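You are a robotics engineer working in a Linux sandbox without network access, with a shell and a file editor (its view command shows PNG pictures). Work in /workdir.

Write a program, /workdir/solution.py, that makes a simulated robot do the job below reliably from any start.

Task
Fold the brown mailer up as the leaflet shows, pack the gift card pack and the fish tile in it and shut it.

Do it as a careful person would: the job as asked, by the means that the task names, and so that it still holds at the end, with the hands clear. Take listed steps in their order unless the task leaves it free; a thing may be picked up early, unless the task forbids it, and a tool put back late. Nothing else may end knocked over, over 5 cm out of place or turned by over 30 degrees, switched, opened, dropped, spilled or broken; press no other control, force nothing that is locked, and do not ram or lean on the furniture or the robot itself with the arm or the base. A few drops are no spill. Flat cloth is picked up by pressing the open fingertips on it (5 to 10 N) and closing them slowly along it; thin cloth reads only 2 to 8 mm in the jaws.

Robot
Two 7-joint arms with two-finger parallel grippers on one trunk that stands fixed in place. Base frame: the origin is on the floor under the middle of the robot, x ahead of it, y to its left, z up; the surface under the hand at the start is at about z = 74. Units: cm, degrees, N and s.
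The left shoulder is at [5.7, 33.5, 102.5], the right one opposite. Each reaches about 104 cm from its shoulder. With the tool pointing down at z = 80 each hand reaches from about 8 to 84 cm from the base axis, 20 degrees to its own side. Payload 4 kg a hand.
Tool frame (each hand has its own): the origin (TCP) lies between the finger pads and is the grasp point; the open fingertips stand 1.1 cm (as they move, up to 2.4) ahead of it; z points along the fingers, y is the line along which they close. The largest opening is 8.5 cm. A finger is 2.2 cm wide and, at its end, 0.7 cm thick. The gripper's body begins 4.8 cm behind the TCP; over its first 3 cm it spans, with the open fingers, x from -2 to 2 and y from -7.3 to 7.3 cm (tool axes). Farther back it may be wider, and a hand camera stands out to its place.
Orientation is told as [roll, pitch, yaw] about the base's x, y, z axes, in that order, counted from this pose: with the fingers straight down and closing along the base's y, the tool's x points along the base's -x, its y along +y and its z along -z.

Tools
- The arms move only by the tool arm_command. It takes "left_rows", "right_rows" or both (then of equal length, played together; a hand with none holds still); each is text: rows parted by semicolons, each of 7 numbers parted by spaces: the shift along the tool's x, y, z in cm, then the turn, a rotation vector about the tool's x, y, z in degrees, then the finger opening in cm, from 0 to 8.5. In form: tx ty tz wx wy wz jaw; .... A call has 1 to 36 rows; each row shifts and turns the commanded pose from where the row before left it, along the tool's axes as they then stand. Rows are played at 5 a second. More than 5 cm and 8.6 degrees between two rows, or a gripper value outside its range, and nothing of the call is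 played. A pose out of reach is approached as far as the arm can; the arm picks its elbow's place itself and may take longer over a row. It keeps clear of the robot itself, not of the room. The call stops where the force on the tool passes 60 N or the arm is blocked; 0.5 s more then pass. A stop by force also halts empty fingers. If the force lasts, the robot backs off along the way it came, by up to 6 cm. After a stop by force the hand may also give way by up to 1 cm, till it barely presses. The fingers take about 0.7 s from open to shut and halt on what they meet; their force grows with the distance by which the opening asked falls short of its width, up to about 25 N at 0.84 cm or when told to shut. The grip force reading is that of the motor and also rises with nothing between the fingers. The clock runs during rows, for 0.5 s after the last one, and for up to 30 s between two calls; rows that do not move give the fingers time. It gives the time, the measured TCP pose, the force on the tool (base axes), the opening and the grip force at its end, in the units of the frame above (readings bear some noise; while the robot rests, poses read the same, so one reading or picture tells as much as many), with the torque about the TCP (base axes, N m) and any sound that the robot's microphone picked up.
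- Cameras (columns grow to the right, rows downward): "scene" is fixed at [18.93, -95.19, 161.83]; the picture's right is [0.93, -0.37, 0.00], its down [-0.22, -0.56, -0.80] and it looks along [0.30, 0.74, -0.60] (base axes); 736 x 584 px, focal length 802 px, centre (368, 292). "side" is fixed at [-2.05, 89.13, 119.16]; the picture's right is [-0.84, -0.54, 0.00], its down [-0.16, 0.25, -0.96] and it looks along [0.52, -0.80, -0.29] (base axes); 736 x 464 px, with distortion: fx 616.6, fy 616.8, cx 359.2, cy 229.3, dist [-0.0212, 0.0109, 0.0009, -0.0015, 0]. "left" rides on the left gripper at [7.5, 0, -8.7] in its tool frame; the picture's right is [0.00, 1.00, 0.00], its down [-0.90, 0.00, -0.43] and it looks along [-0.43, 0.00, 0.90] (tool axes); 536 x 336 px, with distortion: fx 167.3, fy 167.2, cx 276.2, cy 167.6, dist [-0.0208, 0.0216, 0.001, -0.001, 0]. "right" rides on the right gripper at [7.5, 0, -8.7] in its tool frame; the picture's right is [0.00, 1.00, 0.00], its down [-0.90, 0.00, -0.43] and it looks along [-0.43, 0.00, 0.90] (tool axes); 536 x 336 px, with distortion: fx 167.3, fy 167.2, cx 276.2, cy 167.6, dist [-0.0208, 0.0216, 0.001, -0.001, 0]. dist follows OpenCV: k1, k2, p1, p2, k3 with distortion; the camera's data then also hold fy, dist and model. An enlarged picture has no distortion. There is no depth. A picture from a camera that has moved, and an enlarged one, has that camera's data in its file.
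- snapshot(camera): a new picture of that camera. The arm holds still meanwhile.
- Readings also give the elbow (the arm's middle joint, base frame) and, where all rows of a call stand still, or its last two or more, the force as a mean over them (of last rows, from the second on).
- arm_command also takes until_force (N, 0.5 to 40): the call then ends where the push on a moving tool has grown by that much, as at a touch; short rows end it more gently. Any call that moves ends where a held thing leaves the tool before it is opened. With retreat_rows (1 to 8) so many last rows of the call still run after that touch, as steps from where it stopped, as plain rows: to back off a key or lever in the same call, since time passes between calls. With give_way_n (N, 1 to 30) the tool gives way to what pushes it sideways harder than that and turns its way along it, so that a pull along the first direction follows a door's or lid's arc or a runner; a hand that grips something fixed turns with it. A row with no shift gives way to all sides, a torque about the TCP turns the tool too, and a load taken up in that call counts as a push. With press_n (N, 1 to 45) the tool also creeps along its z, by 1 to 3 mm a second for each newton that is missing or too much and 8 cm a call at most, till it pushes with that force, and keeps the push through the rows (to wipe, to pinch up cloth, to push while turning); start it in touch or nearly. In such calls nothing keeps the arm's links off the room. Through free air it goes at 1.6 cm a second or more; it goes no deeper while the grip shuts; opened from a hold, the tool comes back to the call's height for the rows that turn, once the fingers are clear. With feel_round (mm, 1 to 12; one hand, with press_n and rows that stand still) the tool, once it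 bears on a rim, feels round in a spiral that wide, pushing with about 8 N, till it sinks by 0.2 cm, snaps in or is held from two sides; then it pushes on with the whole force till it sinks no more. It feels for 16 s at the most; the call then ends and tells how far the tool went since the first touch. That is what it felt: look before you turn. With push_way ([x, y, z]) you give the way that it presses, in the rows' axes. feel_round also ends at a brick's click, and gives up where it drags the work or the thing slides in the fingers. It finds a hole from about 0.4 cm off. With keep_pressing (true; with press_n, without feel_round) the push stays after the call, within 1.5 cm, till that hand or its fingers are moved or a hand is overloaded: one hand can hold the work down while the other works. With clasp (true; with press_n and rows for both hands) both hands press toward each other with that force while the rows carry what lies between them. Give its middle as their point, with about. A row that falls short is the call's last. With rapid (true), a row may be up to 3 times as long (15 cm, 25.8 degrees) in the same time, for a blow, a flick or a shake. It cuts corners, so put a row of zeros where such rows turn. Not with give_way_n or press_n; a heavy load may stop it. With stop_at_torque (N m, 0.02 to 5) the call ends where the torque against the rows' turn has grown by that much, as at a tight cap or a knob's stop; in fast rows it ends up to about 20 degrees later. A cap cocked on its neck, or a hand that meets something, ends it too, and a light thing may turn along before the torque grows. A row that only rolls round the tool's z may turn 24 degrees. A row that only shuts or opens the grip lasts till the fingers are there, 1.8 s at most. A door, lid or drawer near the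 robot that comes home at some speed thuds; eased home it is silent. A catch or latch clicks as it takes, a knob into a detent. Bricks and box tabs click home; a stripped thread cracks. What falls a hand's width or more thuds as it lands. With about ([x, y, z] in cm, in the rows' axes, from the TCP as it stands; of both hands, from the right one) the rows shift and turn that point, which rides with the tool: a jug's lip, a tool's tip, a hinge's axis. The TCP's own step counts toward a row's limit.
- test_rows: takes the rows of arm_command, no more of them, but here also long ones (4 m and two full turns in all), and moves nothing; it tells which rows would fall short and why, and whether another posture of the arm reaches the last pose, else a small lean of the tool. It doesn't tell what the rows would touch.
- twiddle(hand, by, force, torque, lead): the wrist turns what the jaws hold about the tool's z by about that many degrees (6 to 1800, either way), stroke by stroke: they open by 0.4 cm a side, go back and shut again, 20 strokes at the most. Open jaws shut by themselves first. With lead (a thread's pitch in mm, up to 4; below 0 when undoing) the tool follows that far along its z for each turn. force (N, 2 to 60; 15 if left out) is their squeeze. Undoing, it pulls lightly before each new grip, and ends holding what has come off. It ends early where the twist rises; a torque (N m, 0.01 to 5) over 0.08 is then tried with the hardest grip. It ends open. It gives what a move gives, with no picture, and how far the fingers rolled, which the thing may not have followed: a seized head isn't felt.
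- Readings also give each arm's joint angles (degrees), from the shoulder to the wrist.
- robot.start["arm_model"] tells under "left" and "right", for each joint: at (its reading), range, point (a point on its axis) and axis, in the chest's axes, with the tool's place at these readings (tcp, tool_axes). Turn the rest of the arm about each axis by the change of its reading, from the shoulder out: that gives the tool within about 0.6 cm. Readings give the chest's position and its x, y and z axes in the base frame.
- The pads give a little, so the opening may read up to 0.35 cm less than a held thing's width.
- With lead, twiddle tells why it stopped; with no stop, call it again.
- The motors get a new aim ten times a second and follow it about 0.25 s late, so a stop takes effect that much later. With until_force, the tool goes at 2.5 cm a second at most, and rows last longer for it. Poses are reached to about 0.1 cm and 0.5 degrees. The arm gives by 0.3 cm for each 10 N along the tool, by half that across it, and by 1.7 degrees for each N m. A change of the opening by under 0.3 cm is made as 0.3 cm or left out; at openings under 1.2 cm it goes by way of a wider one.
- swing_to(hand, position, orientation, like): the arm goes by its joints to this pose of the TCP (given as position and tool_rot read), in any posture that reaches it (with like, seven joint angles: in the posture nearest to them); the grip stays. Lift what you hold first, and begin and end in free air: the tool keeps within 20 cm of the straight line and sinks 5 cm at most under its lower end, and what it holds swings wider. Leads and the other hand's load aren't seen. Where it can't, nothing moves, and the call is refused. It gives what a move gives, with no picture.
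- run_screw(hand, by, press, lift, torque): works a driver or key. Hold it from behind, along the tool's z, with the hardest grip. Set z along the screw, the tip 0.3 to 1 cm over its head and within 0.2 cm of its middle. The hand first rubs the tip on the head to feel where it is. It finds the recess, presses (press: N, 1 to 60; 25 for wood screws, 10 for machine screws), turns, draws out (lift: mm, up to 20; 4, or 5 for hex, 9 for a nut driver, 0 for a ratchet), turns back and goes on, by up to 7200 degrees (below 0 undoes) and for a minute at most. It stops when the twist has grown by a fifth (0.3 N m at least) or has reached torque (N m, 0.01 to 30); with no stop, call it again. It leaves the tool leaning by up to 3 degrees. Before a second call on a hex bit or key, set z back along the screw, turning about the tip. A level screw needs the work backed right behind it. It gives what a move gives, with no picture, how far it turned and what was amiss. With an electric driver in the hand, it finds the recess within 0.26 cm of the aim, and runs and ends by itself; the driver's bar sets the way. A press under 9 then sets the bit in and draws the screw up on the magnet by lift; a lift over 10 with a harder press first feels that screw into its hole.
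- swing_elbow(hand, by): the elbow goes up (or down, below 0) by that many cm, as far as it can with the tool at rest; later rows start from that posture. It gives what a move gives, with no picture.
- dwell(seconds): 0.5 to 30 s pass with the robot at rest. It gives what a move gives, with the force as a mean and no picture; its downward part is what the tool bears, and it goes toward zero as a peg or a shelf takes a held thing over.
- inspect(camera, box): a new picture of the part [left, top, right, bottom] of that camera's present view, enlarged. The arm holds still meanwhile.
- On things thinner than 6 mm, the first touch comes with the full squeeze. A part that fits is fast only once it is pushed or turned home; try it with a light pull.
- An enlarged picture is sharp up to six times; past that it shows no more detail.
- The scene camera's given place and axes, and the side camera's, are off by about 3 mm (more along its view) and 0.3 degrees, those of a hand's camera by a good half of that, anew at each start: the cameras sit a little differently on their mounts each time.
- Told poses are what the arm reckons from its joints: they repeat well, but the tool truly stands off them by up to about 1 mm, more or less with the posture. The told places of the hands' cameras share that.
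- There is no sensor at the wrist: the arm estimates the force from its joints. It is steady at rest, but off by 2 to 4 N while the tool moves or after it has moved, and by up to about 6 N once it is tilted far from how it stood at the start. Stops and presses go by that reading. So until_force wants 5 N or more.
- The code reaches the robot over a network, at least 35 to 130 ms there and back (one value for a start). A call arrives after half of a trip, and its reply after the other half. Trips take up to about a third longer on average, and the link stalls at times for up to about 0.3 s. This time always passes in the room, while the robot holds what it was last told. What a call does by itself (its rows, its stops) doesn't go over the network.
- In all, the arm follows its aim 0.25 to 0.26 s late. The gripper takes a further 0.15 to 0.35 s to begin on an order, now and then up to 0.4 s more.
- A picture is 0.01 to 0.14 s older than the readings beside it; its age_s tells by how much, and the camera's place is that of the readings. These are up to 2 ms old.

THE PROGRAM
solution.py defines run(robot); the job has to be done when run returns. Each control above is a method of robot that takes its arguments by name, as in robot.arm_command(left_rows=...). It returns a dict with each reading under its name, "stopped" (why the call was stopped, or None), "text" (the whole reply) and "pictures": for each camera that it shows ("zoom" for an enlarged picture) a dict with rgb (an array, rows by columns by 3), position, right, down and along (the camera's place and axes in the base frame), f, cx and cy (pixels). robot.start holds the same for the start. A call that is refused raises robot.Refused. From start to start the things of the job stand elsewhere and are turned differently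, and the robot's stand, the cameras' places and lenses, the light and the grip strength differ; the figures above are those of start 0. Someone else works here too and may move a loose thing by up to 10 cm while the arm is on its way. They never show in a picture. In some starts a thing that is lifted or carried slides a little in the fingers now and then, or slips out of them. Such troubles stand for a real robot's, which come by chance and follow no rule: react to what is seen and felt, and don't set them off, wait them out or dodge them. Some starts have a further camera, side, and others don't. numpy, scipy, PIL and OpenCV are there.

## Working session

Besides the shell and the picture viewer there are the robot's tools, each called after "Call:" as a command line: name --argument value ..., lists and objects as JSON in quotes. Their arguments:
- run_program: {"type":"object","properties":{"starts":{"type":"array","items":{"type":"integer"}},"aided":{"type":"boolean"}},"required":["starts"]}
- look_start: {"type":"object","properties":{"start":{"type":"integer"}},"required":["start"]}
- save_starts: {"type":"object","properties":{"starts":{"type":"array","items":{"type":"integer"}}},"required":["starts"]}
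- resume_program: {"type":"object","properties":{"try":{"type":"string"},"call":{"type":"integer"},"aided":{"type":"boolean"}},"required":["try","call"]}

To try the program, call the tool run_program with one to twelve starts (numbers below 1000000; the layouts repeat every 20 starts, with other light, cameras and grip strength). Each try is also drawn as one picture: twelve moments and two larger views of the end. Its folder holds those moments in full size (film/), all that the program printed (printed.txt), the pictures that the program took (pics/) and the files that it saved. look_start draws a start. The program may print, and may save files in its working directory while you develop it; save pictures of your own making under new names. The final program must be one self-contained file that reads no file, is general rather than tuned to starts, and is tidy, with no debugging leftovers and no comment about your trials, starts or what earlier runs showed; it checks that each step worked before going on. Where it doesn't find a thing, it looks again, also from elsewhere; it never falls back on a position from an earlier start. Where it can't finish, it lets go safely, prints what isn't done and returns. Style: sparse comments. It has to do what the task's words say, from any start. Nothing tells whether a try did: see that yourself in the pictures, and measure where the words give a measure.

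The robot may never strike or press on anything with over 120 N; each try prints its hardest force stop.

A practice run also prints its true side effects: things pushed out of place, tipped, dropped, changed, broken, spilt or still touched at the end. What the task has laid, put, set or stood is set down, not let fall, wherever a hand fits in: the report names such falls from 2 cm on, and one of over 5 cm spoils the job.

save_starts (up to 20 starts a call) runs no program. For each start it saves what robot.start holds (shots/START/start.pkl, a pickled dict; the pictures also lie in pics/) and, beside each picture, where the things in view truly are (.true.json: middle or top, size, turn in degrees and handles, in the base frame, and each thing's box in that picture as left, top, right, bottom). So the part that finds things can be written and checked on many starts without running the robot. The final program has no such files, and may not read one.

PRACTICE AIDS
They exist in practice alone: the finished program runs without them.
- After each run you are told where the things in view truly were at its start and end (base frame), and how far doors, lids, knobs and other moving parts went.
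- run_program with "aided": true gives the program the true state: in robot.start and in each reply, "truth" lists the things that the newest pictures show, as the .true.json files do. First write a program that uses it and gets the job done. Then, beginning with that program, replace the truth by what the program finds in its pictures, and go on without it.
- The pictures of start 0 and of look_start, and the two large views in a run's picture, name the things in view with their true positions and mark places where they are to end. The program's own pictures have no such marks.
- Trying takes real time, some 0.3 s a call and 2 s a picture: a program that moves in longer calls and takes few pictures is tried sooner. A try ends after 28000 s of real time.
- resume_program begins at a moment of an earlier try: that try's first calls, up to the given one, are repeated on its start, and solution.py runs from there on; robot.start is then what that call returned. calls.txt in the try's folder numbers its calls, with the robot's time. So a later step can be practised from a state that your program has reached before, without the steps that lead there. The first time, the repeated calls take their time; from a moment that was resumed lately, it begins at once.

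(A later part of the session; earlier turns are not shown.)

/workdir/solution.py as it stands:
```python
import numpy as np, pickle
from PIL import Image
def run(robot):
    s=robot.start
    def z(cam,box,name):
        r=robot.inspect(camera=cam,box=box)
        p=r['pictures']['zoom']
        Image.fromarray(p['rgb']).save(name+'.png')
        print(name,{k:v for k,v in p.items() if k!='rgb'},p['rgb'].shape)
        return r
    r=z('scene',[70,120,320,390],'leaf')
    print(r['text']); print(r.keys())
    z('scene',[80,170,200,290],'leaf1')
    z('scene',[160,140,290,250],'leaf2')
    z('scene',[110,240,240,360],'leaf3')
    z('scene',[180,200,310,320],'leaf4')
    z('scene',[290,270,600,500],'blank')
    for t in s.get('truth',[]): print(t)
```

Call:
run_program --starts '[6]' --aided true

```text
start 6: the program ran to its end; ended at 2 s after 6 calls; force stops 0; side effects: none; picture: runs/002_start6/film.png
truly, at the start (base frame, cm): brown mailer middle [40.7, 1.7, 74.1], turned -104.0 degrees; gift card pack middle [60.1, -26.6, 74.8], turned -113.0 degrees; brown mailer inside top [41.1, 1.6, 74.3], turned -104.0 degrees; fish tile middle [55.5, 25.0, 74.8], turned 28.0 degrees; brown mailer right back ear middle [46.6, -12.3, 74.1], turned to 0.0 degrees (shut 90.0, open 0.0); brown mailer right lid wing middle [55.9, -13.4, 74.1], turned to 0.0 degrees (shut 90.0, open 0.0); brown mailer left inner wall middle [45.5, 20.8, 74.1], turned to 0.0 degrees (shut 90.0, open 0.0); brown mailer right inner wall middle [36.0, -17.3, 74.1], turned to 0.0 degrees (shut 90.0, open 0.0); brown mailer left wall top middle [44.7, 17.5, 74.1], turned to 0.0 degrees (shut 90.0, open 0.0); brown mailer right wall top middle [36.8, -14.1, 74.1],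 turned to 0.0 degrees (shut 90.0, open 0.0); brown mailer left outer wall middle [43.9, 14.2, 74.1], turned to 0.0 degrees (shut 90.0, open 0.0); brown mailer right outer wall middle [37.6, -10.8, 74.1], turned to 0.0 degrees (shut 90.0, open 0.0); brown mailer left back ear middle [52.5, 11.4, 74.1], turned to 0.0 degrees (shut 90.0, open 0.0); brown mailer left front ear middle [34.9, 15.8, 74.1], turned to -0.0 degrees (shut 90.0, open 0.0); brown mailer lid middle [58.4, -2.7, 74.1], turned to -0.0 degrees (shut 90.0, open 0.0); brown mailer left lid wing middle [61.2, 7.9, 74.1], turned to 0.0 degrees (shut 90.0, open 0.0)
truly, at the end (base frame, cm): brown mailer middle [40.7, 1.7, 74.1], turned -104.0 degrees; gift card pack middle [60.1, -26.6, 74.8], turned -113.0 degrees; brown mailer inside top [41.1, 1.6, 74.3], turned -104.0 degrees; fish tile middle [55.5, 25.0, 74.8], turned 28.0 degrees; brown mailer right back ear middle [46.6, -12.3, 74.1], turned to 0.0 degrees (shut 90.0, open 0.0); brown mailer right lid wing middle [55.9, -13.4, 74.1], turned to 0.0 degrees (shut 90.0, open 0.0); brown mailer left inner wall middle [45.5, 20.8, 74.1], turned to 0.0 degrees (shut 90.0, open 0.0); brown mailer right inner wall middle [36.0, -17.3, 74.1], turned to 0.0 degrees (shut 90.0, open 0.0); brown mailer left wall top middle [44.7, 17.5, 74.1], turned to 0.0 degrees (shut 90.0, open 0.0); brown mailer right wall top middle [36.8, -14.1, 74.1], turned to 0.0 degrees (shut 90.0, open 0.0); brown mailer left outer wall middle [43.9, 14.2, 74.1], turned to 0.0 degrees (shut 90.0, open 0.0); brown mailer right outer wall middle [37.6, -10.8, 74.1], turned to 0.0 degrees (shut 90.0, open 0.0); brown mailer left back ear middle [52.5, 11.4, 74.1], turned to 0.0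 degrees (shut 90.0, open 0.0); brown mailer left front ear middle [34.9, 15.8, 74.1], turned to -0.0 degrees (shut 90.0, open 0.0); brown mailer lid middle [58.4, -2.7, 74.1], turned to -0.0 degrees (shut 90.0, open 0.0); brown mailer left lid wing middle [61.2, 7.9, 74.1], turned to 0.0 degrees (shut 90.0, open 0.0)
truly, parts that move: brown mailer right back ear turns from 90 (shut) to 0 (open) degrees: 0 at the start, 0 to 0 on the way, 0 at the end; brown mailer right lid wing turns from 90 (shut) to 0 (open) degrees: 0 at the start, 0 to 0 on the way, 0 at the end; brown mailer left inner wall turns from 90 (shut) to 0 (open) degrees: 0 at the start, 0 to 0 on the way, 0 at the end; brown mailer right inner wall turns from 90 (shut) to 0 (open) degrees: 0 at the start, 0 to 0 on the way, 0 at the end; brown mailer left wall top turns from 90 (shut) to 0 (open) degrees: 0 at the start, 0 to 0 on the way, 0 at the end; brown mailer right wall top turns from 90 (shut) to 0 (open) degrees: 0 at the start, 0 to 0 on the way, 0 at the end; brown mailer left outer wall turns from 90 (shut) to 0 (open) degrees: 0 at the start, 0 to 0 on the way, 0 at the end; brown mailer right outer wall turns from 90 (shut) to 0 (open) degrees: 0 at the start, 0 to 0 on the way, 0 at the end
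: [5.4, 6.8, 1.6], 'yaw': 28.0, 'tilt': 0, 'foot_top_z': [74.0, 75.6]}
{'name': 'brown mailer right back ear', 'centre': [46.6, -12.3, 74.1], 'handles': [[45.6, -14.4, 74.1]], 'moves': 'turns', 'axis': [-0.97, 0.24, 0.0], 'pivot': [47.4, -9.7, 74.1], 'now': 0.0, 'shut_open': [90.0, 0.0]}
{'name': 'brown mailer right lid wing', 'centre': [55.9, -13.4, 74.1], 'handles': [[56.6, -15.8, 74.1]], 'moves': 'turns', 'axis': [-0.97, 0.24, 0.0], 'pivot': [56.2, -11.1, 74.1], 'now': 0.0, 'shut_open': [90.0, 0.0]}
{'name': 'brown mailer left inner wall', 'centre': [45.5, 20.8, 74.1], 'handles': [[46.1, 22.9, 74.1]], 'moves': 'turns', 'axis': [0.97, -0.24, 0.0], 'pivot': [44.8, 17.8, 74.1], 'now': 0.0, 'shut_open': [90.0, 0.0]}
{'name': 'brown mailer right inner wall', 'centre': [36.0, -17.3, 74.1], 'handles': [[35.4, -19.4, 74.1]], 'moves': 'turns', 'axis': [-0.97, 0.24, 0.0], 'pivot': [36.7, -14.4, 74.1], 'now': 0.0, 'shut_open': [90.0, 0.0]}
{'name': 'brown mailer left wall top', 'centre': [44.7, 17.5, 74.1], 'moves': 'turns', 'axis': [0.97, -0.24, 0.0], 'pivot': [44.6, 17.2, 74.1], 'now': 0.0, 'shut_open': [90.0, 0.0]}
{'name': 'brown mailer right wall top', 'centre': [36.8, -14.1, 74.1], 'moves': 'turns', 'axis': [-0.97, 0.24, 0.0], 'pivot': [36.9, -13.7, 74.1], 'now': 0.0, 'shut_open': [90.0, 0.0]}
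{'name': 'brown mailer left outer wall', 'centre': [43.9, 14.2, 74.1], 'moves': 'turns', 'axis': [0.97, -0.24, 0.0], 'pivot': [43.1, 11.3, 74.1], 'now': 0.0, 'shut_open': [90.0, 0.0]}
{'name': 'brown mailer right outer wall', 'centre': [37.6, -10.8, 74.1], 'moves': 'turns', 'axis': [-0.97, 0.24, 0.0], 'pivot': [38.3, -7.8, 74.1], 'now': 0.0, 'shut_open': [90.0, 0.0]}
{'name': 'brown mailer left back ear', 'centre': [52.5, 11.4, 74.1], 'handles': [[52.7, 13.6, 74.1]], 'moves': 'turns', 'axis': [0.97, -0.24, 0.0], 'pivot': [52.0, 8.7, 74.1], 'now': 0.0, 'shut_open': [90.0, 0.0]}
{'name': 'brown mailer left front ear', 'centre': [34.9, 15.8, 74.1], 'handles': [[35.8, 17.9, 74.1]], 'moves': 'turns', 'axis': [0.97, -0.24, 0.0], 'pivot': [34.0, 13.2, 74.1], 'now': -0.0, 'shut_open': [90.0, 0.0]}
{'name': 'brown mailer lid', 'centre': [58.4, -2.7, 74.1], 'moves': 'turns', 'axis': [-0.24, -0.97, 0.0], 'pivot': [52.6, -1.2, 74.1], 'now': -0.0, 'shut_open': [90.0, 0.0]}
{'name': 'brown mailer left lid wing', 'centre': [61.2, 7.9, 74.1], 'handles': [[63.0, 9.7, 74.1]], 'moves': 'turns', 'axis': [0.97, -0.24, 0.0], 'pivot': [60.4, 5.8, 74.1], 'now': 0.0, 'shut_open': [90.0, 0.0]}
```

```bash
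cd /workdir; ls -R runs | head -60; ls; head -c 3000 runs/002_start6/printed.txt; cat runs/002_start6/calls.txt
```

```text
runs:
002_start6

runs/002_start6:
blank.png
calls.txt
film
film.png
leaf.png
leaf1.png
leaf2.png
leaf3.png
leaf4.png
pics
printed.txt
solution.py

runs/002_start6/film:
00_0s.png
01_0s.png
02_0s.png
03_0s.png
04_0s.png
05_0s.png
06_2s.png
07_2s.png
08_2s.png
09_2s.png
10_2s.png
11_2s.png

runs/002_start6/pics:
000_left.json
000_left.png
000_right.json
000_right.png
000_scene.json
000_scene.png
000_side.json
000_side.png
001_zoom.json
001_zoom.png
002_zoom.json
002_zoom.png
003_zoom.json
003_zoom.png
004_zoom.json
004_zoom.png
005_zoom.json
005_zoom.png
006_zoom.json
006_zoom.png
pics
runs
shots
solution.py
start0
leaf {'position': array([  0.71,  89.74, 154.66]), 'right': array([-0.8396, -0.5433,  0.    ]), 'down': array([-0.3031,  0.4684, -0.8299]), 'along': array([ 0.4509, -0.6967, -0.5579]), 'f': 1735.3, 'cx': 742.2, 'cy': 372.0, 'age_s': 0.085} (584, 736, 3)
2.16 times; it has an f, cx and cy of its own
dict_keys(['stopped', 'text', '2.16 times; it has an f, cx and cy of its own', 'truth', 'pictures'])
leaf1 {'position': array([  0.71,  89.74, 154.66]), 'right': array([-0.8396, -0.5433,  0.    ]), 'down': array([-0.3031,  0.4684, -0.8299]), 'along': array([ 0.4509, -0.6967, -0.5579]), 'f': 3904.3, 'cx': 1477.6, 'cy': 593.7, 'age_s': 0.082} (584, 736, 3)
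leaf2 {'position': array([  0.71,  89.74, 154.66]), 'right': array([-0.8396, -0.5433,  0.    ]), 'down': array([-0.3031,  0.4684, -0.8299]), 'along': array([ 0.4509, -0.6967, -0.5579]), 'f': 4259.3, 'cx': 1127.2, 'cy': 807.0, 'age_s': 0.078} (584, 736, 3)
leaf3 {'position': array([  0.71,  89.74, 154.66]), 'right': array([-0.8396, -0.5433,  0.    ]), 'down': array([-0.3031,  0.4684, -0.8299]), 'along': array([ 0.4509, -0.6967, -0.5579]), 'f': 3904.3, 'cx': 1307.3, 'cy': 253.1, 'age_s': 0.075} (584, 736, 3)
leaf4 {'position': array([  0.71,  89.74, 154.66]), 'right': array([-0.8396, -0.5433,  0.    ]), 'down': array([-0.3031,  0.4684, -0.8299]), 'along': array([ 0.4509, -0.6967, -0.5579]), 'f': 3904.3, 'cx': 966.6, 'cy': 447.7, 'age_s': 0.085} (584, 736, 3)
blank {'position': array([  0.71,  89.74, 154.66]), 'right': array([-0.8396, -0.5433,  0.    ]), 'down': array([-0.3031,  0.4684, -0.8299]), 'along': array([ 0.4509, -0.6967, -0.5579]), 'f': 1904.7, 'cx': 185.2, 'cy': 71.2, 'age_s': 0.085} (584, 736, 3)
{'name': 'brown mailer', 'centre': [40.7, 1.7, 74.1], 'size': [19.6, 12.3, 0.3], 'yaw': -104.0, 'tilt': 0, 'foot_top_z': [74.0, 74.3]}
{'name': 'gift card pack', 'centre': [60.1, -26.6, 74.8], 'size': [5.5, 8.8, 1.6], 'yaw': -113.0, 'tilt': 0, 'foot_top_z': [74.0, 75.6]}
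{'name': 'brown mailer inside', 'top': [41.1, 1.6, 74.3], 'size': [15.2, 9.6], 'yaw': -104.0}
{'name': 'fish tile', 'centre': [55.5, 25.0, 74.8], 'size': [5.4, 6.8, 1.6], 'yaw': 28.0, 'tilt': 0, 'foot_top_z': [74.0, 75.6]}
{'name': 'brown mailer right back ear', 'centre': [46.6, -12.3, 74.1], 'handles': [[45.6, -14.4, 74.1]], 'moves': 'turns', 'axis': [-0.97, 0.24, 0.0], 'pivot': [47.4, -9.7, 74.1], 'now': 0.0, 'shut_open': [90.0, 0.0]}
{'name': 'brown mailer right lid wing', 'centre': [55.9, -13.4, 74.1], 'handles': [[56.6, -15.8, 74.1]], 'moves': 'turns', 'axis': [-0.97, 0.24, 0.0], 'pivot': [56.2, -11.1, 74.1], 'now': 0.0, 'shut_open': [90.0, 0.0]}
{'name': 'brown mailer left inner wall', 'centre': [45.5, 20.8, 74.1], 'handles': [[46.1, 22.9, 74.1]], 'moves': 'turns', 'axis': [0.97, -0.24, 0.0], 'pivot': [44.8, 17.8, 74.1], 'now': 0.0, 'shut_open': [90.0, 0.0]}
{'name': 'brown mailer right inner wall', 'centre': [36.0, -17.3, 74.1], 'handles': [[35.4, -19.4, 74.1]], 'moves': 'turns', 'axis': [-0.97, 0.24, 0.0], 'pivot': [36.7, -14.1 0.1 s inspect
2 0.4 s inspect
3 0.7 s inspect
4 1.1 s inspect
5 1.4 s inspect
6 1.7 s inspect
```

```bash
cd /workdir/runs/002_start6; python3 -c "
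from PIL import Image
W=Image.new('RGB',(736*2,584*3))
for i,n in enumerate(['leaf','leaf1','leaf2','leaf3','leaf4','blank']):
    W.paste(Image.open(n+'.png'),((i%2)*736,(i//2)*584))
W.save('/tmp/a.png')"
```

```text
(no output)
```

View /tmp/a.png

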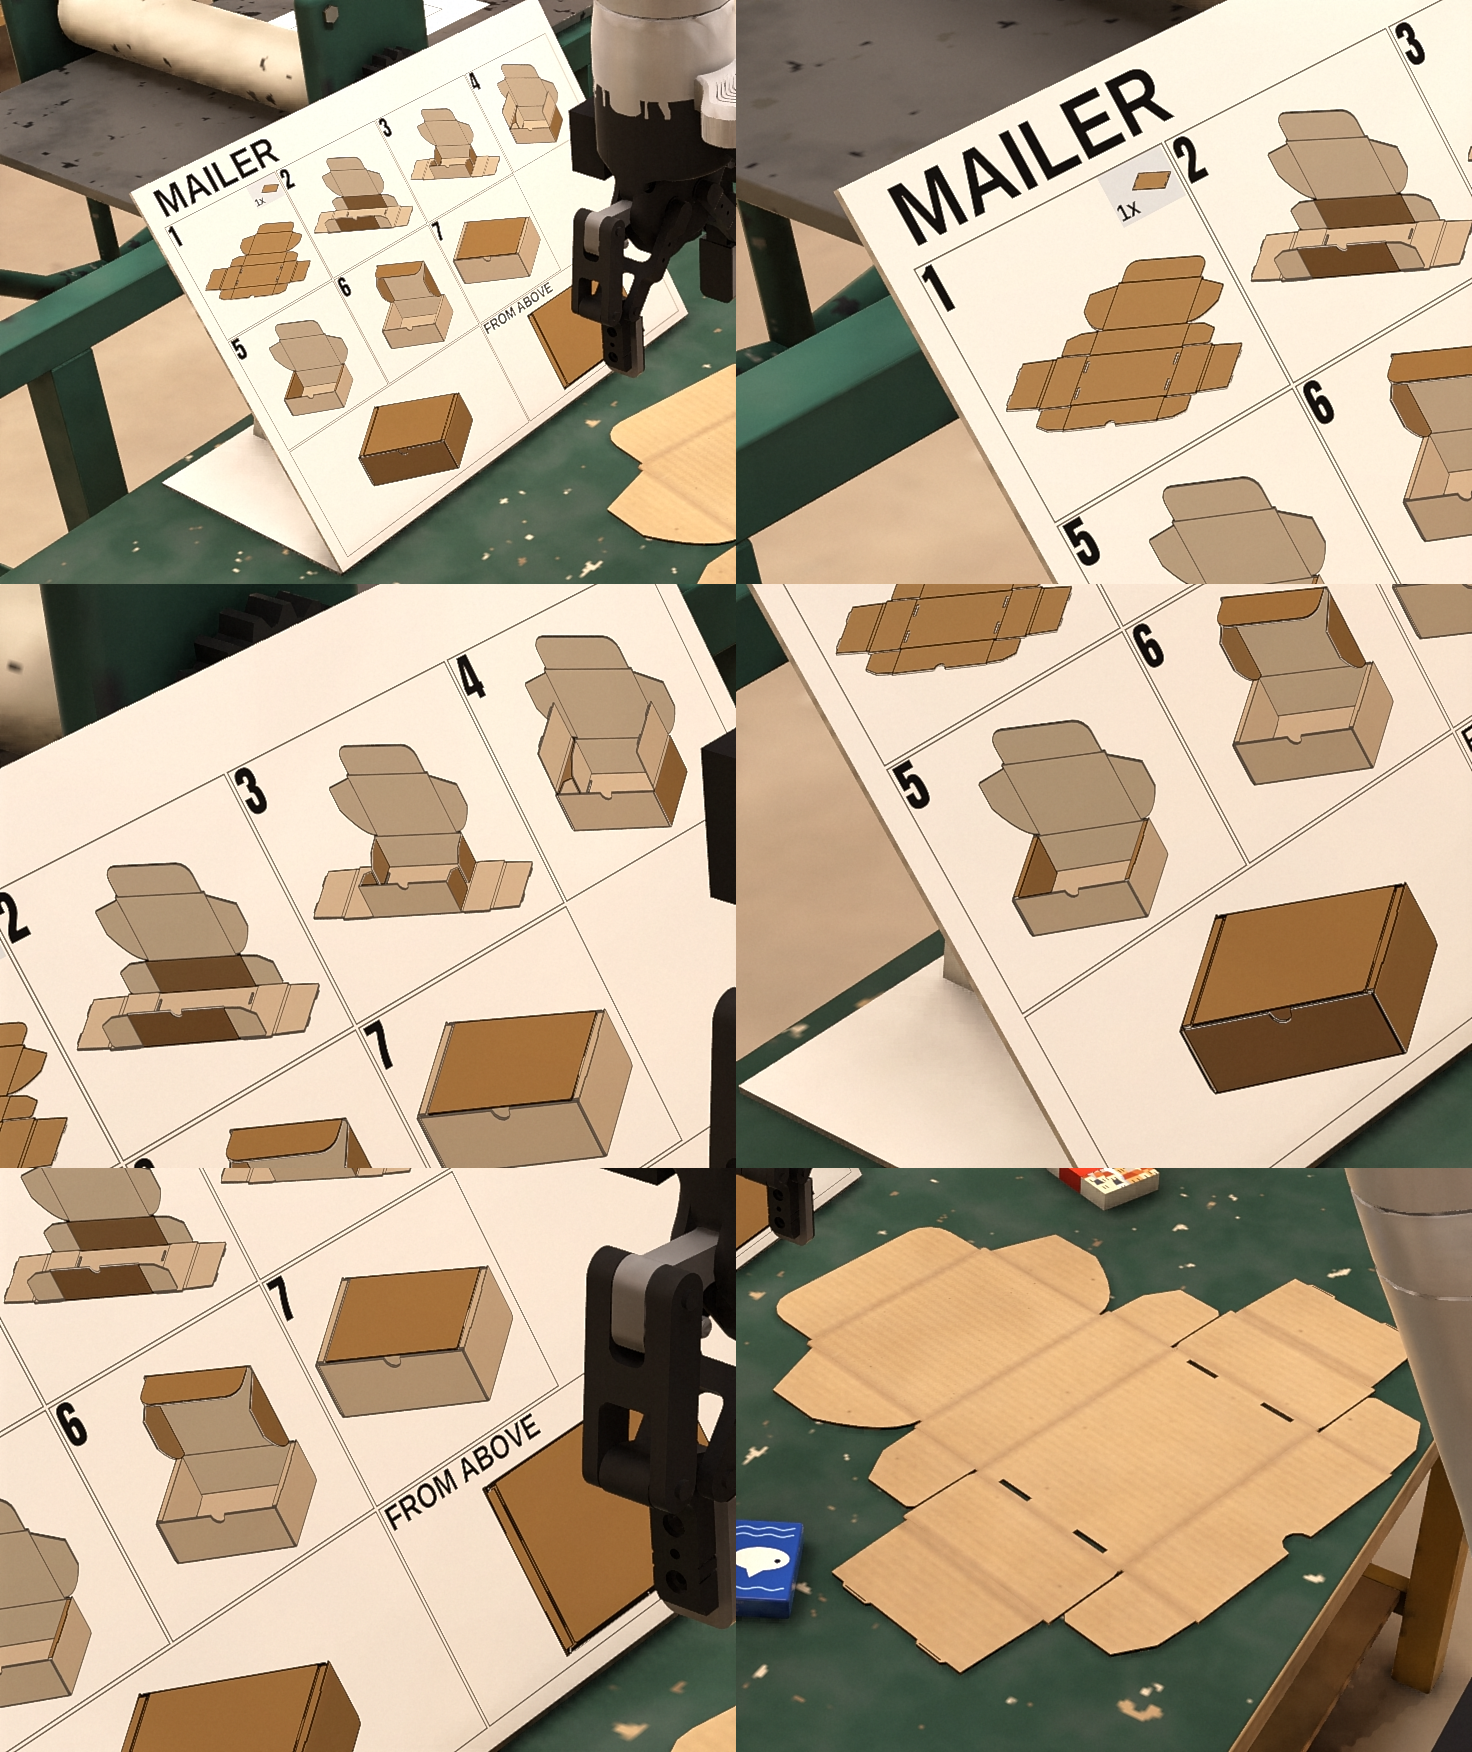

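```bash
mkdir -p /workdir/dev; cd /workdir; cat > dev/geom.py <<'EOF'
import json,pickle,collections
import numpy as np
acc=collections.defaultdict(lambda: collections.defaultdict(list))
for i in range(20):
    T={}
    for n in ['scene','right','left','side']:
        d=json.load(open(f'shots/{i}/pics/000_{n}.true.json'))
        for t in d['things']: T[t['name']]=t
    m=T['brown mailer']; a=np.radians(m['yaw']); R=np.array([[np.cos(a),-np.sin(a),0],[np.sin(a),np.cos(a),0],[0,0,1]]); c=np.array(m['centre'])
    if 'mailer leaflet' in T: print(i,T['mailer leaflet'])
    for k,t in T.items():
        if not k.startswith('brown'): continue
        for f in ['centre','pivot','top']:
            if f in t: acc[k][f].append(R.T@(np.array(t[f])-c))
        if 'handles' in t: acc[k]['h'].append(R.T@(np.array(t['handles'][0])-c))
        if 'axis' in t: acc[k]['axis'].append(R.T@np.array(t['axis']))
for k in sorted(acc): print(k,{f:(np.round(np.mean(v,0),2).tolist(),len(v)) for f,v in acc[k].items()})
EOF
python3 dev/geom.py
cat > dev/rect.py <<'EOF'
import json,pickle,cv2,sys
import numpy as np
from PIL import Image
def proj(p,P):
    d=P-np.array(p['position']); x=d@np.array(p['right']); y=d@np.array(p['down']); z=d@np.array(p['along'])
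    x=x/z;y=y/z
    if 'dist' in p:
        k1,k2,p1,p2,k3=p['dist']; r2=x*x+y*y; f=1+k1*r2+k2*r2*r2+k3*r2**3
        x,y=x*f+2*p1*x*y+p2*(r2+2*x*x), y*f+p1*(r2+2*y*y)+2*p2*x*y
    return p['f']*x+p['cx'], p.get('fy',p['f'])*y+p['cy']
if __name__=='__main__':
    p=json.load(open('runs/002_start6/pics/006_zoom.json')); rgb=np.array(Image.open('runs/002_start6/pics/006_zoom.png').convert('RGB'))
    c=np.array([40.7,1.7]); a=np.radians(-104)
    s=30
    U,V=np.meshgrid(np.arange(-25*s,25*s)/s,np.arange(32*s,-15*s,-1)/s)
    P=np.stack([c[0]+U*np.cos(a)-V*np.sin(a),c[1]+U*np.sin(a)+V*np.cos(a),U*0+74.3],-1)
    x,y=proj(p,P)
    im=cv2.remap(rgb,x.astype('f4')-.5,y.astype('f4')-.5,cv2.INTER_CUBIC)
    for u in range(-25,26,5):
        cv2.line(im,((u+25)*s,0),((u+25)*s,47*s),(0,255,255),1); cv2.putText(im,str(u),((u+25)*s+2,15),0,.5,(255,255,255))
    for v in range(-15,32,5):
        cv2.line(im,(0,(32-v)*s),(50*s,(32-v)*s),(0,255,255),1); cv2.putText(im,str(v),(2,(32-v)*s),0,.5,(255,255,255))
    Image.fromarray(im).save('/tmp/a.png')
EOF
python3 dev/rect.py
```

```text
1 {'name': 'mailer leaflet', 'centre': [84.3, -9.3, 87.3], 'size': [42.0, 19.3, 26.5], 'yaw': -99.0, 'tilt': 0, 'foot_top_z': [74.0, 100.5], 'box': [160, 79, 339, 245]}
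brown mailer {'centre': ([0.0, 0.0, 0.0], 20)}
brown mailer back wall {'centre': ([-0.02, 9.22, 0.0], 14), 'pivot': ([-0.0, 6.17, 0.0], 14), 'axis': ([1.0, 0.0, 0.0], 14)}
brown mailer front wall {'centre': ([-0.02, -9.17, 0.0], 8), 'pivot': ([-0.02, -6.14, 0.0], 8), 'axis': ([-1.0, 0.0, 0.0], 8)}
brown mailer inside {'top': ([0.0, 0.4, 0.2], 20)}
brown mailer left back ear {'centre': ([-12.24, 9.07, 0.0], 20), 'pivot': ([-9.5, 9.27, 0.0], 20), 'h': ([-14.46, 8.68, 0.0], 20), 'axis': ([-0.0, 1.0, 0.0], 20)}
brown mailer left front ear {'centre': ([-12.23, -9.07, 0.0], 16), 'pivot': ([-9.49, -9.28, 0.0], 16), 'h': ([-14.44, -8.67, 0.0], 16), 'axis': ([-0.0, 1.0, 0.0], 16)}
brown mailer left inner wall {'centre': ([-19.62, -0.01, 0.0], 18), 'pivot': ([-16.62, 0.01, 0.0], 18), 'h': ([-21.87, 0.01, 0.0], 18), 'axis': ([-0.0, 1.0, 0.0], 18)}
brown mailer left lid wing {'centre': ([-10.98, 18.36, 0.0], 15), 'pivot': ([-8.73, 18.09, 0.0], 15), 'h': ([-13.12, 19.68, 0.0], 15), 'axis': ([-0.0, 1.0, 0.0], 15)}
brown mailer left outer wall {'centre': ([-12.9, -0.0, 0.0], 19), 'pivot': ([-9.83, 0.01, 0.0], 19), 'axis': ([-0.0, 1.0, 0.0], 19)}
brown mailer left wall top {'centre': ([-16.3, 0.0, 0.0], 19), 'pivot': ([-15.94, -0.0, 0.0], 19), 'axis': ([-0.0, 1.0, 0.0], 19)}
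brown mailer lid {'centre': ([-0.02, 18.24, 0.0], 11), 'pivot': ([-0.03, 12.23, 0.0], 11), 'axis': ([1.0, 0.0, 0.0], 11)}
brown mailer right back ear {'centre': ([12.23, 9.09, 0.0], 13), 'pivot': ([9.49, 9.28, 0.0], 13), 'h': ([14.43, 8.69, 0.0], 13), 'axis': ([0.0, -1.0, 0.0], 13)}
brown mailer right front ear {'centre': ([12.22, -9.06, 0.0], 12), 'pivot': ([9.49, -9.29, 0.0], 12), 'h': ([14.44, -8.67, 0.0], 12), 'axis': ([0.0, -1.0, 0.0], 12)}
brown mailer right inner wall {'centre': ([19.62, 0.01, 0.0], 13), 'pivot': ([16.62, 0.02, 0.0], 13), 'h': ([21.83, 0.0, 0.0], 13), 'axis': ([0.0, -1.0, 0.0], 13)}
brown mailer right lid wing {'centre': ([10.94, 18.39, 0.0], 11), 'pivot': ([8.67, 18.1, 0.0], 11), 'h': ([13.07, 19.68, 0.0], 11), 'axis': ([0.0, -1.0, 0.0], 11)}
brown mailer right outer wall {'centre': ([12.9, -0.0, 0.0], 15), 'pivot': ([9.84, 0.01, 0.0], 15), 'axis': ([0.0, -1.0, 0.0], 15)}
brown mailer right wall top {'centre': ([16.29, 0.02, 0.0], 14), 'pivot': ([15.93, 0.02, 0.0], 14), 'axis': ([-0.0, -1.0, 0.0], 14)}
brown mailer tuck flap {'centre': ([-0.02, 26.92, 0.0], 7), 'pivot': ([-0.02, 24.2, 0.0], 7), 'h': ([-0.03, 28.82, 0.0], 7), 'axis': ([1.0, 0.0, 0.0], 7)}
```

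View /tmp/a.png

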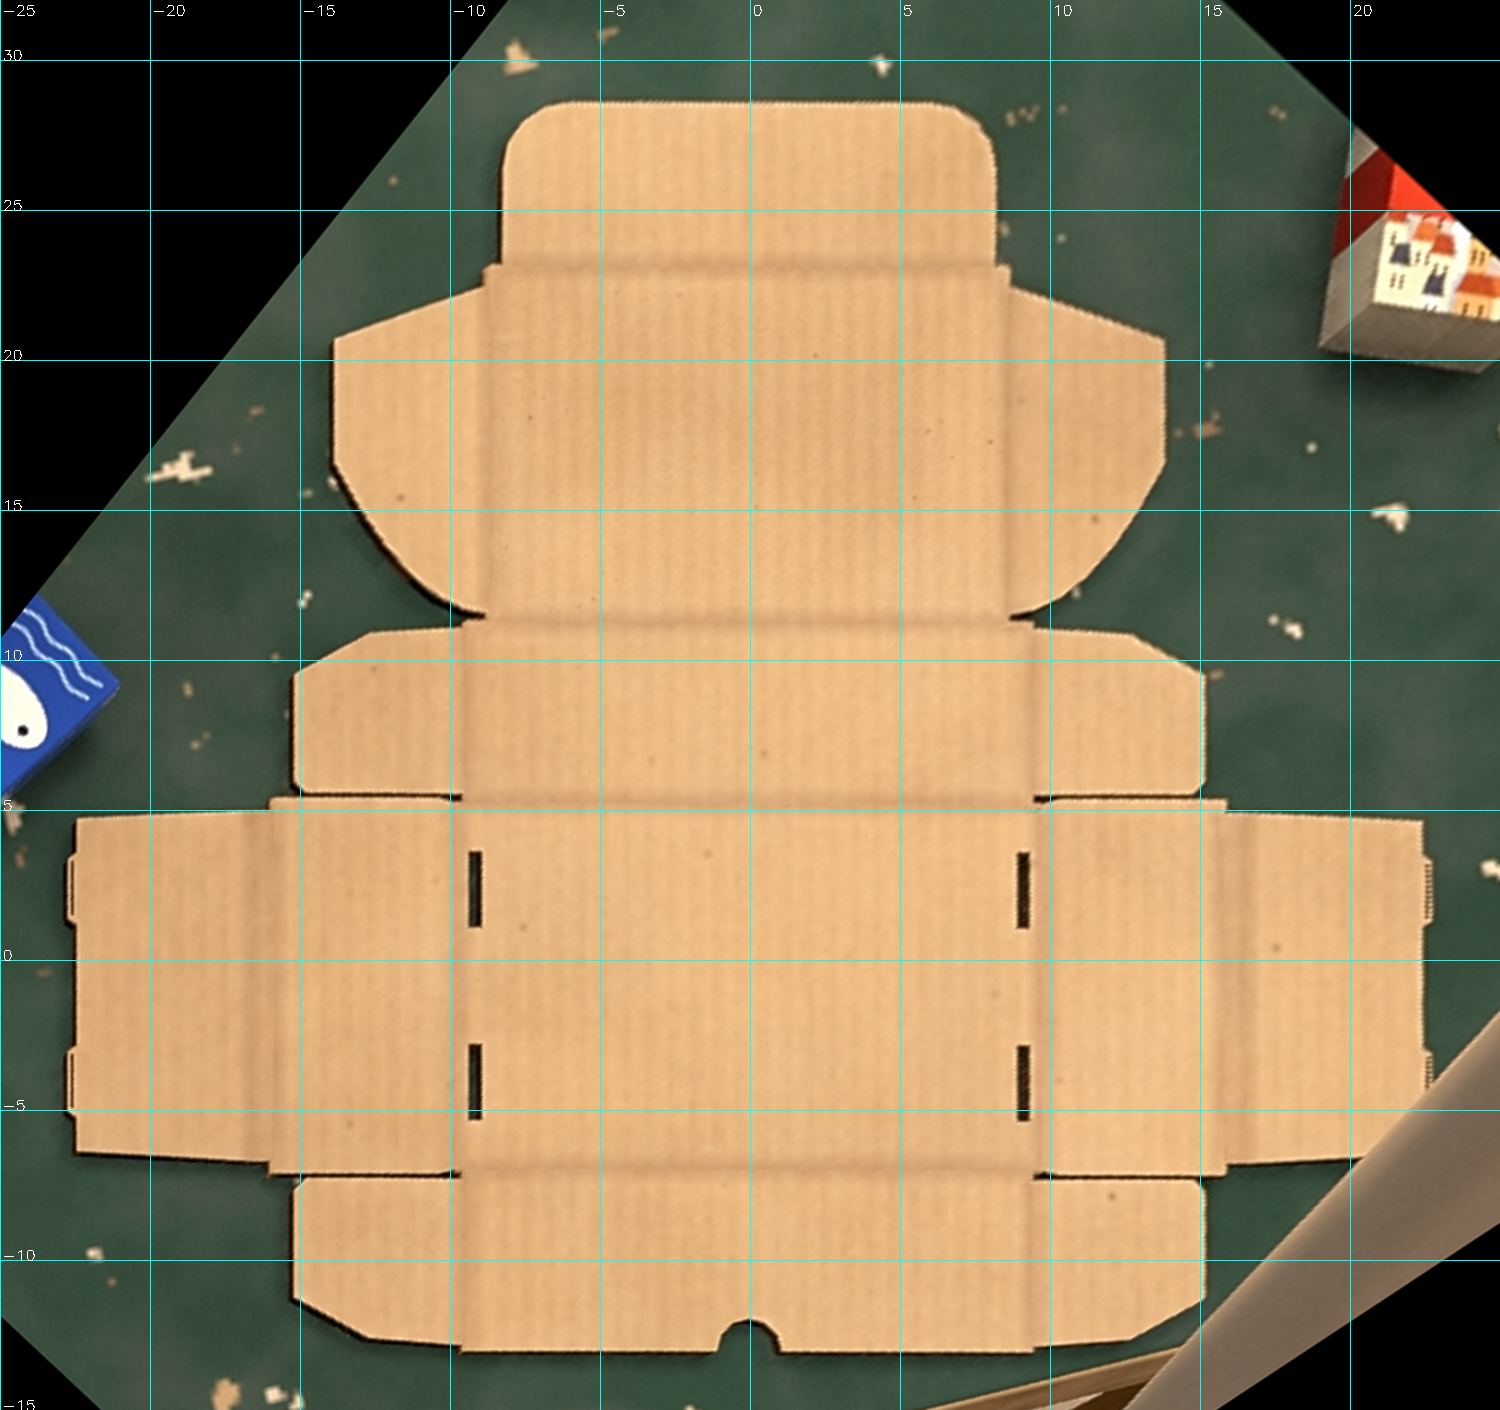

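```bash
cd /workdir; cat > dev/lib0.py <<'EOF'
import numpy as np, time, pickle, cv2
from PIL import Image
from scipy.spatial.transform import Rotation as Rot
np.set_printoptions(precision=2, suppress=True, linewidth=200)
R0 = np.diag([-1.0, 1.0, -1.0])
def rpy(r, p, y):
    return Rot.from_euler('xyz', [r, p, y], degrees=True).as_matrix() @ R0
def rv(v): return Rot.from_rotvec(np.radians(v)).as_matrix()
def A(*v): return np.array(v, float)
def ahead(jaw):
    y = 3.7 - (8.5 - jaw) / 2
    return 1.1 + np.sqrt(5.75 ** 2 - y * y) - 4.4
def proj(p,P):
    d=np.asarray(P,float)-np.array(p['position']); x=d@np.array(p['right']); y=d@np.array(p['down']); z=d@np.array(p['along'])
    x=x/z;y=y/z
    if 'dist' in p:
        k1,k2,p1,p2,k3=p['dist']; r2=x*x+y*y; f=1+k1*r2+k2*r2*r2+k3*r2**3
        x,y=x*f+2*p1*x*y+p2*(r2+2*x*x), y*f+p1*(r2+2*y*y)+2*p2*x*y
    return np.stack([p['f']*x+p['cx'], p.get('fy',p['f'])*y+p['cy']],-1)
class Bot:
    def __init__(s, robot):
        s.r = robot; s.last = robot.start; s.cmd = {}; s.n=0; s.T={}
        s.cams=dict(robot.start.get('pictures',{}))
        for h in ('left', 'right'):
            s.sync(h); s.cmd[h][2] = float(np.clip(s.last[h + '_opening'],0,8.5))
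            if s.cmd[h][2]<0.3: s.cmd[h][2]=0
        s.truth(robot.start)
    def truth(s,r):
        for t in r.get('truth',[]): s.T[t['name'].replace('brown mailer ','')]=dict(t,n=s.n)
    def pose(s, h): return np.array(s.last[h + '_position']), rpy(*s.last[h + '_tool_rot'])
    def sync(s, h):
        j = s.cmd[h][2] if h in s.cmd else 8.5
        s.cmd[h] = [*s.pose(h), j]
    def tip(s,h):
        p,R=s.pose(h); return p+R[:,2]*ahead(min(8.5,max(0,s.last[h+'_opening'])))
    def F(s,h): return np.array(s.last[h+'_wrist_force'])
    def go(s, left=None, right=None, step=2.0, turn=8.0, tag='', **opt):
        """waypoints (tip, R, jaw)"""
        W = {h: w for h, w in (('left', left), ('right', right)) if w is not None}
        for h in W:
            if isinstance(W[h], tuple): W[h] = [W[h]]
        n = max(len(w) for w in W.values())
        cur = {h: list(s.cmd[h]) for h in W}; rows = {h: [] for h in W}
        for i in range(n):
            tg = {}; k = 1
            for h in W:
                t, R, j = W[h][min(i, len(W[h]) - 1)]
                p0, Ra, j0 = cur[h]
                R = Ra if R is None else R; j = j0 if j is None else j
                t0 = p0 + Ra[:, 2] * ahead(j0)
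                t = t0 if t is None else np.asarray(t,float)
                w = Rot.from_matrix(Ra.T @ R).as_rotvec()
                tg[h] = (t0, t, Ra, w, j0, j)
                k = max(k, int(np.ceil(np.linalg.norm(t - t0) / step - 1e-6)), int(np.ceil(np.degrees(np.linalg.norm(w)) / turn - 1e-6)))
            for h in W:
                t0, t, Ra, w, j0, j = tg[h]
                for m in range(1, k + 1):
                    f = m / k; R = Ra @ Rot.from_rotvec(w * f).as_matrix(); jj = j0 + (j - j0) * f
                    p = t0 + (t - t0) * f - R[:, 2] * ahead(jj)
                    pp, Rp, _ = cur[h]
                    rows[h].append((np.r_[Rp.T @ (p - pp), Rot.from_matrix(Rp.T @ R).as_rotvec(degrees=True), jj], [p, R, jj]))
                    cur[h] = [p, R, jj]
        N = len(next(iter(rows.values())))
        for a in range(0, N, 36):
            kw = {h + '_rows': ';'.join(' '.join('%.4f' % x for x in r[0]) for r in rows[h][a:a + 36]) for h in W}
            t0=time.time()
            r = s.r.arm_command(**kw, **opt); s.last = r; s.n+=1; s.truth(r)
            for h in W:
                s.cmd[h] = rows[h][a:a + 36][-1][1]
                if r['stopped'] or 'press_n' in opt: s.sync(h)
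            s.log(tag,W,time.time()-t0)
            if r['stopped']: break
        return r
    def log(s,tag,W,dt=0):
        r=s.last
        print('#%d t=%.1f %s'%(s.n,r['time_s'],tag),' '.join('%s tip%s F%s o%.2f'%(h[0],s.tip(h),s.F(h),r[h+'_opening']) for h in ('left','right')),'STOP '+str(r['stopped']) if r['stopped'] else '', [ (k,v) for k,v in r.items() if 'sound' in k or 'hear' in k] or '','rt %.1f'%dt)
    def angles(s):
        m=s.T.get('brown mailer',{})
        print('     ',m.get('centre'),m.get('yaw'),m.get('tilt'),' '.join('%s=%.0f%s'%(''.join(w[0] for w in k.split())+('g' if 'wing' in k else ''),t['now'],'' if t['n']==s.n else '?') for k,t in sorted(s.T.items()) if 'now' in t))
    def shot(s,name,cam='scene',c=None,rad=26):
        if c is None: r=s.r.snapshot(camera=cam); p=r['pictures'][cam]
        else:
            if cam not in s.cams: s.cams[cam]=s.r.snapshot(camera=cam)['pictures'][cam]; s.n+=1
            p=s.cams[cam]; x,y=proj(p,c); d=p['f']*rad/np.linalg.norm(np.array(c)-p['position'])
            H,Wd=p['rgb'].shape[:2]
            r=s.r.inspect(camera=cam,box=[int(max(0,x-d)),int(max(0,y-d*H/Wd)),int(min(Wd,x+d)),int(min(H,y+d*H/Wd))]); p=r['pictures']['zoom']
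        s.n+=1; s.truth(r)
        Image.fromarray(p['rgb']).save('s%03d_%s.png'%(s.n,name)); return p
EOF
cat > dev/e1.py <<'EOF'
def run(robot):
    b=Bot(robot)
    D=rpy(0,0,0)
    r=b.go(left=((42.6,9,85),rpy(-25,0,0),0),right=((27,-10,85),D,0),step=3)
    print(r['text']); print(r.keys()); print(r['pictures'].keys())
    b.angles()
    b.go(right=((27,-14,77.5),D,0))
    r=b.go(right=((27,-14,73),D,0),until_force=5,step=.5)
    print(r['text'])
    b.go(right=(None,None,None))
    b.go(right=(None,None,None))
    p=b.tip('right')
    for dz in (.1,.2,.3,.2,.1,0,-.1,-.2,-.3):
        b.go(right=(p+A(0,0,dz),D,0),tag=str(dz))
    t0=time.time(); r=robot.dwell(seconds=1); print(r['text'],time.time()-t0)
    t0=time.time(); r=robot.test_rows(right_rows='0 0 -10 0 0 0 0; 0 0 0 80 0 0 0; 100 0 0 0 0 0 0'); print(r,time.time()-t0)
    b.shot('a',c=(42,3,78))
    b.shot('b',cam='side',c=(42,3,78))
EOF
cat dev/lib0.py dev/e1.py > solution.py
```

```text
(no output)
```

Call:
run_program --starts '[19]' --aided true

```text
start 19: the program ran to its end; ended at 17 s after 18 calls; force stops 0; side effects: none; picture: runs/003_start19/film.png
truly, at the start (base frame, cm): brown mailer middle [42.6, 3.7, 74.1], turned -90.0 degrees; gift card pack middle [72.9, -19.5, 74.8], turned 13.0 degrees; brown mailer inside top [43.0, 3.7, 74.3], turned -90.0 degrees; fish tile middle [68.4, 24.0, 74.8], turned 93.0 degrees; brown mailer right back ear middle [51.7, -8.6, 74.1], turned to 0.0 degrees (shut 90.0, open 0.0); brown mailer right inner wall middle [42.5, -16.0, 74.1], turned to 0.0 degrees (shut 90.0, open 0.0); brown mailer right wall top middle [42.6, -12.6, 74.1], turned to 0.0 degrees (shut 90.0, open 0.0); brown mailer left inner wall middle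 [42.7, 23.3, 74.1], turned to 0.0 degrees (shut 90.0, open 0.0); brown mailer left back ear middle [51.8, 15.8, 74.1], turned to 0.0 degrees (shut 90.0, open 0.0); brown mailer left wall top middle [42.7, 19.9, 74.1], turned to 0.0 degrees (shut 90.0, open 0.0); brown mailer right outer wall middle [42.6, -9.2, 74.1], turned to 0.0 degrees (shut 90.0, open 0.0); brown mailer left outer wall middle [42.7, 16.6, 74.1], turned to 0.0 degrees (shut 90.0, open 0.0); brown mailer right lid wing middle [61.0, -7.4, 74.1], turned to 0.0 degrees (shut 90.0, open 0.0); brown mailer left lid wing middle [61.1, 14.5, 74.1], turned to 0.0 degrees (shut 90.0, open 0.0); brown mailer left front ear middle [33.6, 15.9, 74.1], turned to -0.0 degrees (shut 90.0, open 0.0); brown mailer back wall middle [51.9, 3.6, 74.1], turned to -0.0 degrees (shut 90.0, open 0.0)
truly, at the end (base frame, cm): brown mailer middle [42.6, 3.7, 74.1], turned -90.0 degrees; gift card pack middle [72.9, -19.5, 74.8], turned 13.0 degrees; brown mailer inside top [43.0, 3.7, 74.3], turned -90.0 degrees; fish tile middle [68.4, 24.0, 74.8], turned 93.0 degrees; brown mailer right front ear middle [33.5, -8.5, 74.1], turned to -0.0 degrees (shut 90.0, open 0.0); brown mailer left outer wall middle [42.7, 16.6, 74.1], turned to 0.0 degrees (shut 90.0, open 0.0); brown mailer right wall top middle [42.6, -12.6, 74.1], turned to 0.0 degrees (shut 90.0, open 0.0); brown mailer right inner wall middle [42.5, -16.0, 74.1], turned to 0.0 degrees (shut 90.0, open 0.0); brown mailer right outer wall middle [42.6, -9.2, 74.1], turned to 0.0 degrees (shut 90.0, open 0.0); brown mailer left wall top middle [42.7, 19.9, 74.1], turned to 0.0 degrees (shut 90.0, open 0.0); brown mailer left front ear middle [33.6, 15.9,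 74.1], turned to -0.0 degrees (shut 90.0, open 0.0); brown mailer left back ear middle [51.8, 15.8, 74.1], turned to 0.0 degrees (shut 90.0, open 0.0); brown mailer front wall middle [33.5, 3.7, 74.1], turned to 0.0 degrees (shut 90.0, open 0.0); brown mailer back wall middle [51.9, 3.6, 74.1], turned to -0.0 degrees (shut 90.0, open 0.0); brown mailer left inner wall middle [42.7, 23.3, 74.1], turned to 0.0 degrees (shut 90.0, open 0.0); brown mailer left lid wing middle [61.1, 14.5, 74.1], turned to 0.0 degrees (shut 90.0, open 0.0)
truly, parts that move: brown mailer right back ear turns from 90 (shut) to 0 (open) degrees: 0 at the start, 0 to 0 on the way, 0 at the end; brown mailer right inner wall turns from 90 (shut) to 0 (open) degrees: 0 at the start, 0 to 0 on the way, 0 at the end; brown mailer right wall top turns from 90 (shut) to 0 (open) degrees: 0 at the start, 0 to 0 on the way, 0 at the end; brown mailer left inner wall turns from 90 (shut) to 0 (open) degrees: 0 at the start, 0 to 0 on the way, 0 at the end; brown mailer left back ear turns from 90 (shut) to 0 (open) degrees: 0 at the start, 0 to 0 on the way, 0 at the end; brown mailer left wall top turns from 90 (shut) to 0 (open) degrees: 0 at the start, 0 to 0 on the way, 0 at the end; brown mailer right outer wall turns from 90 (shut) to 0 (open) degrees: 0 at the start, 0 to 0 on the way, 0 at the end; brown mailer left outer wall turns from 90 (shut) to 0 (open) degrees: 0 at the start, 0 to 0 on the way, 0 at the end
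.0, 74.8], 'size': [5.4, 6.8, 1.6], 'yaw': 93.0, 'tilt': 0, 'foot_top_z': [74.0, 75.6]}, {'name': 'brown mailer right front ear', 'centre': [33.5, -8.5, 74.1], 'handles': [[33.9, -10.7, 74.1]], 'moves': 'turns', 'axis': [-1.0, 0.0, 0.0], 'pivot': [33.3, -5.8, 74.1], 'now': -0.0, 'shut_open': [90.0, 0.0]}, {'name': 'brown mailer left outer wall', 'centre': [42.7, 16.6, 74.1], 'moves': 'turns', 'axis': [1.0, 0.0, 0.0], 'pivot': [42.7, 13.5, 74.1], 'now': 0.0, 'shut_open': [90.0, 0.0]}, {'name': 'brown mailer right wall top', 'centre': [42.6, -12.6, 74.1], 'moves': 'turns', 'axis': [-1.0, 0.0, 0.0], 'pivot': [42.6, -12.3, 74.1], 'now': 0.0, 'shut_open': [90.0, 0.0]}, {'name': 'brown mailer right inner wall', 'centre': [42.5, -16.0, 74.1], 'handles': [[42.5, -18.2, 74.1]], 'moves': 'turns', 'axis': [-1.0, 0.0, 0.0], 'pivot': [42.6, -13.0, 74.1], 'now': 0.0, 'shut_open': [90.0, 0.0]}, {'name': 'brown mailer right outer wall', 'centre': [42.6, -9.2, 74.1], 'moves': 'turns', 'axis': [-1.0, 0.0, 0.0], 'pivot': [42.6, -6.2, 74.1], 'now': 0.0, 'shut_open': [90.0, 0.0]}, {'name': 'brown mailer left wall top', 'centre': [42.7, 19.9, 74.1], 'moves': 'turns', 'axis': [1.0, 0.0, 0.0], 'pivot': [42.7, 19.6, 74.1], 'now': 0.0, 'shut_open': [90.0, 0.0]}, {'name': 'brown mailer left front ear', 'centre': [33.6, 15.9, 74.1], 'handles': [[34.0, 18.1, 74.1]], 'moves': 'turns', 'axis': [1.0, 0.0, 0.0], 'pivot': [33.4, 13.2, 74.1], 'now': -0.0, 'shut_open': [90.0, 0.0]}, {'name': 'brown mailer left back ear', 'centre': [51.8, 15.8, 74.1], 'handles': [[51.4, 18.1, 74.1]], 'moves': 'turns', 'axis': [1.0, 0.0, 0.0], 'pivot': [52.0, 13.1, 74.1], 'now': 0.0, 'shut_open': [90.0, 0.0]}, {'name': 'brown mailer front wall', 'centre': [33.5, 3.7, 74.1], 'moves': 'turns', 'axis': [0.0, 1.0, 0.0], 'pivot':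 [36.5, 3.7, 74.1], 'now': 0.0, 'shut_open': [90.0, 0.0]}, {'name': 'brown mailer back wall', 'centre': [51.9, 3.6, 74.1], 'moves': 'turns', 'axis': [0.0, -1.0, 0.0], 'pivot': [48.8, 3.6, 74.1], 'now': -0.0, 'shut_open': [90.0, 0.0]}, {'name': 'brown mailer left inner wall', 'centre': [42.7, 23.3, 74.1], 'handles': [[42.7, 25.5, 74.1]], 'moves': 'turns', 'axis': [1.0, 0.0, 0.0], 'pivot': [42.7, 20.3, 74.1], 'now': 0.0, 'shut_open': [90.0, 0.0]}, {'name': 'brown mailer left lid wing', 'centre': [61.1, 14.5, 74.1], 'handles': [[62.4, 16.7, 74.1]], 'moves': 'turns', 'axis': [1.0, 0.0, 0.0], 'pivot': [60.8, 12.3, 74.1], 'now': 0.0, 'shut_open': [90.0, 0.0]}], 'pictures': {}} 0.5703926086425781
```

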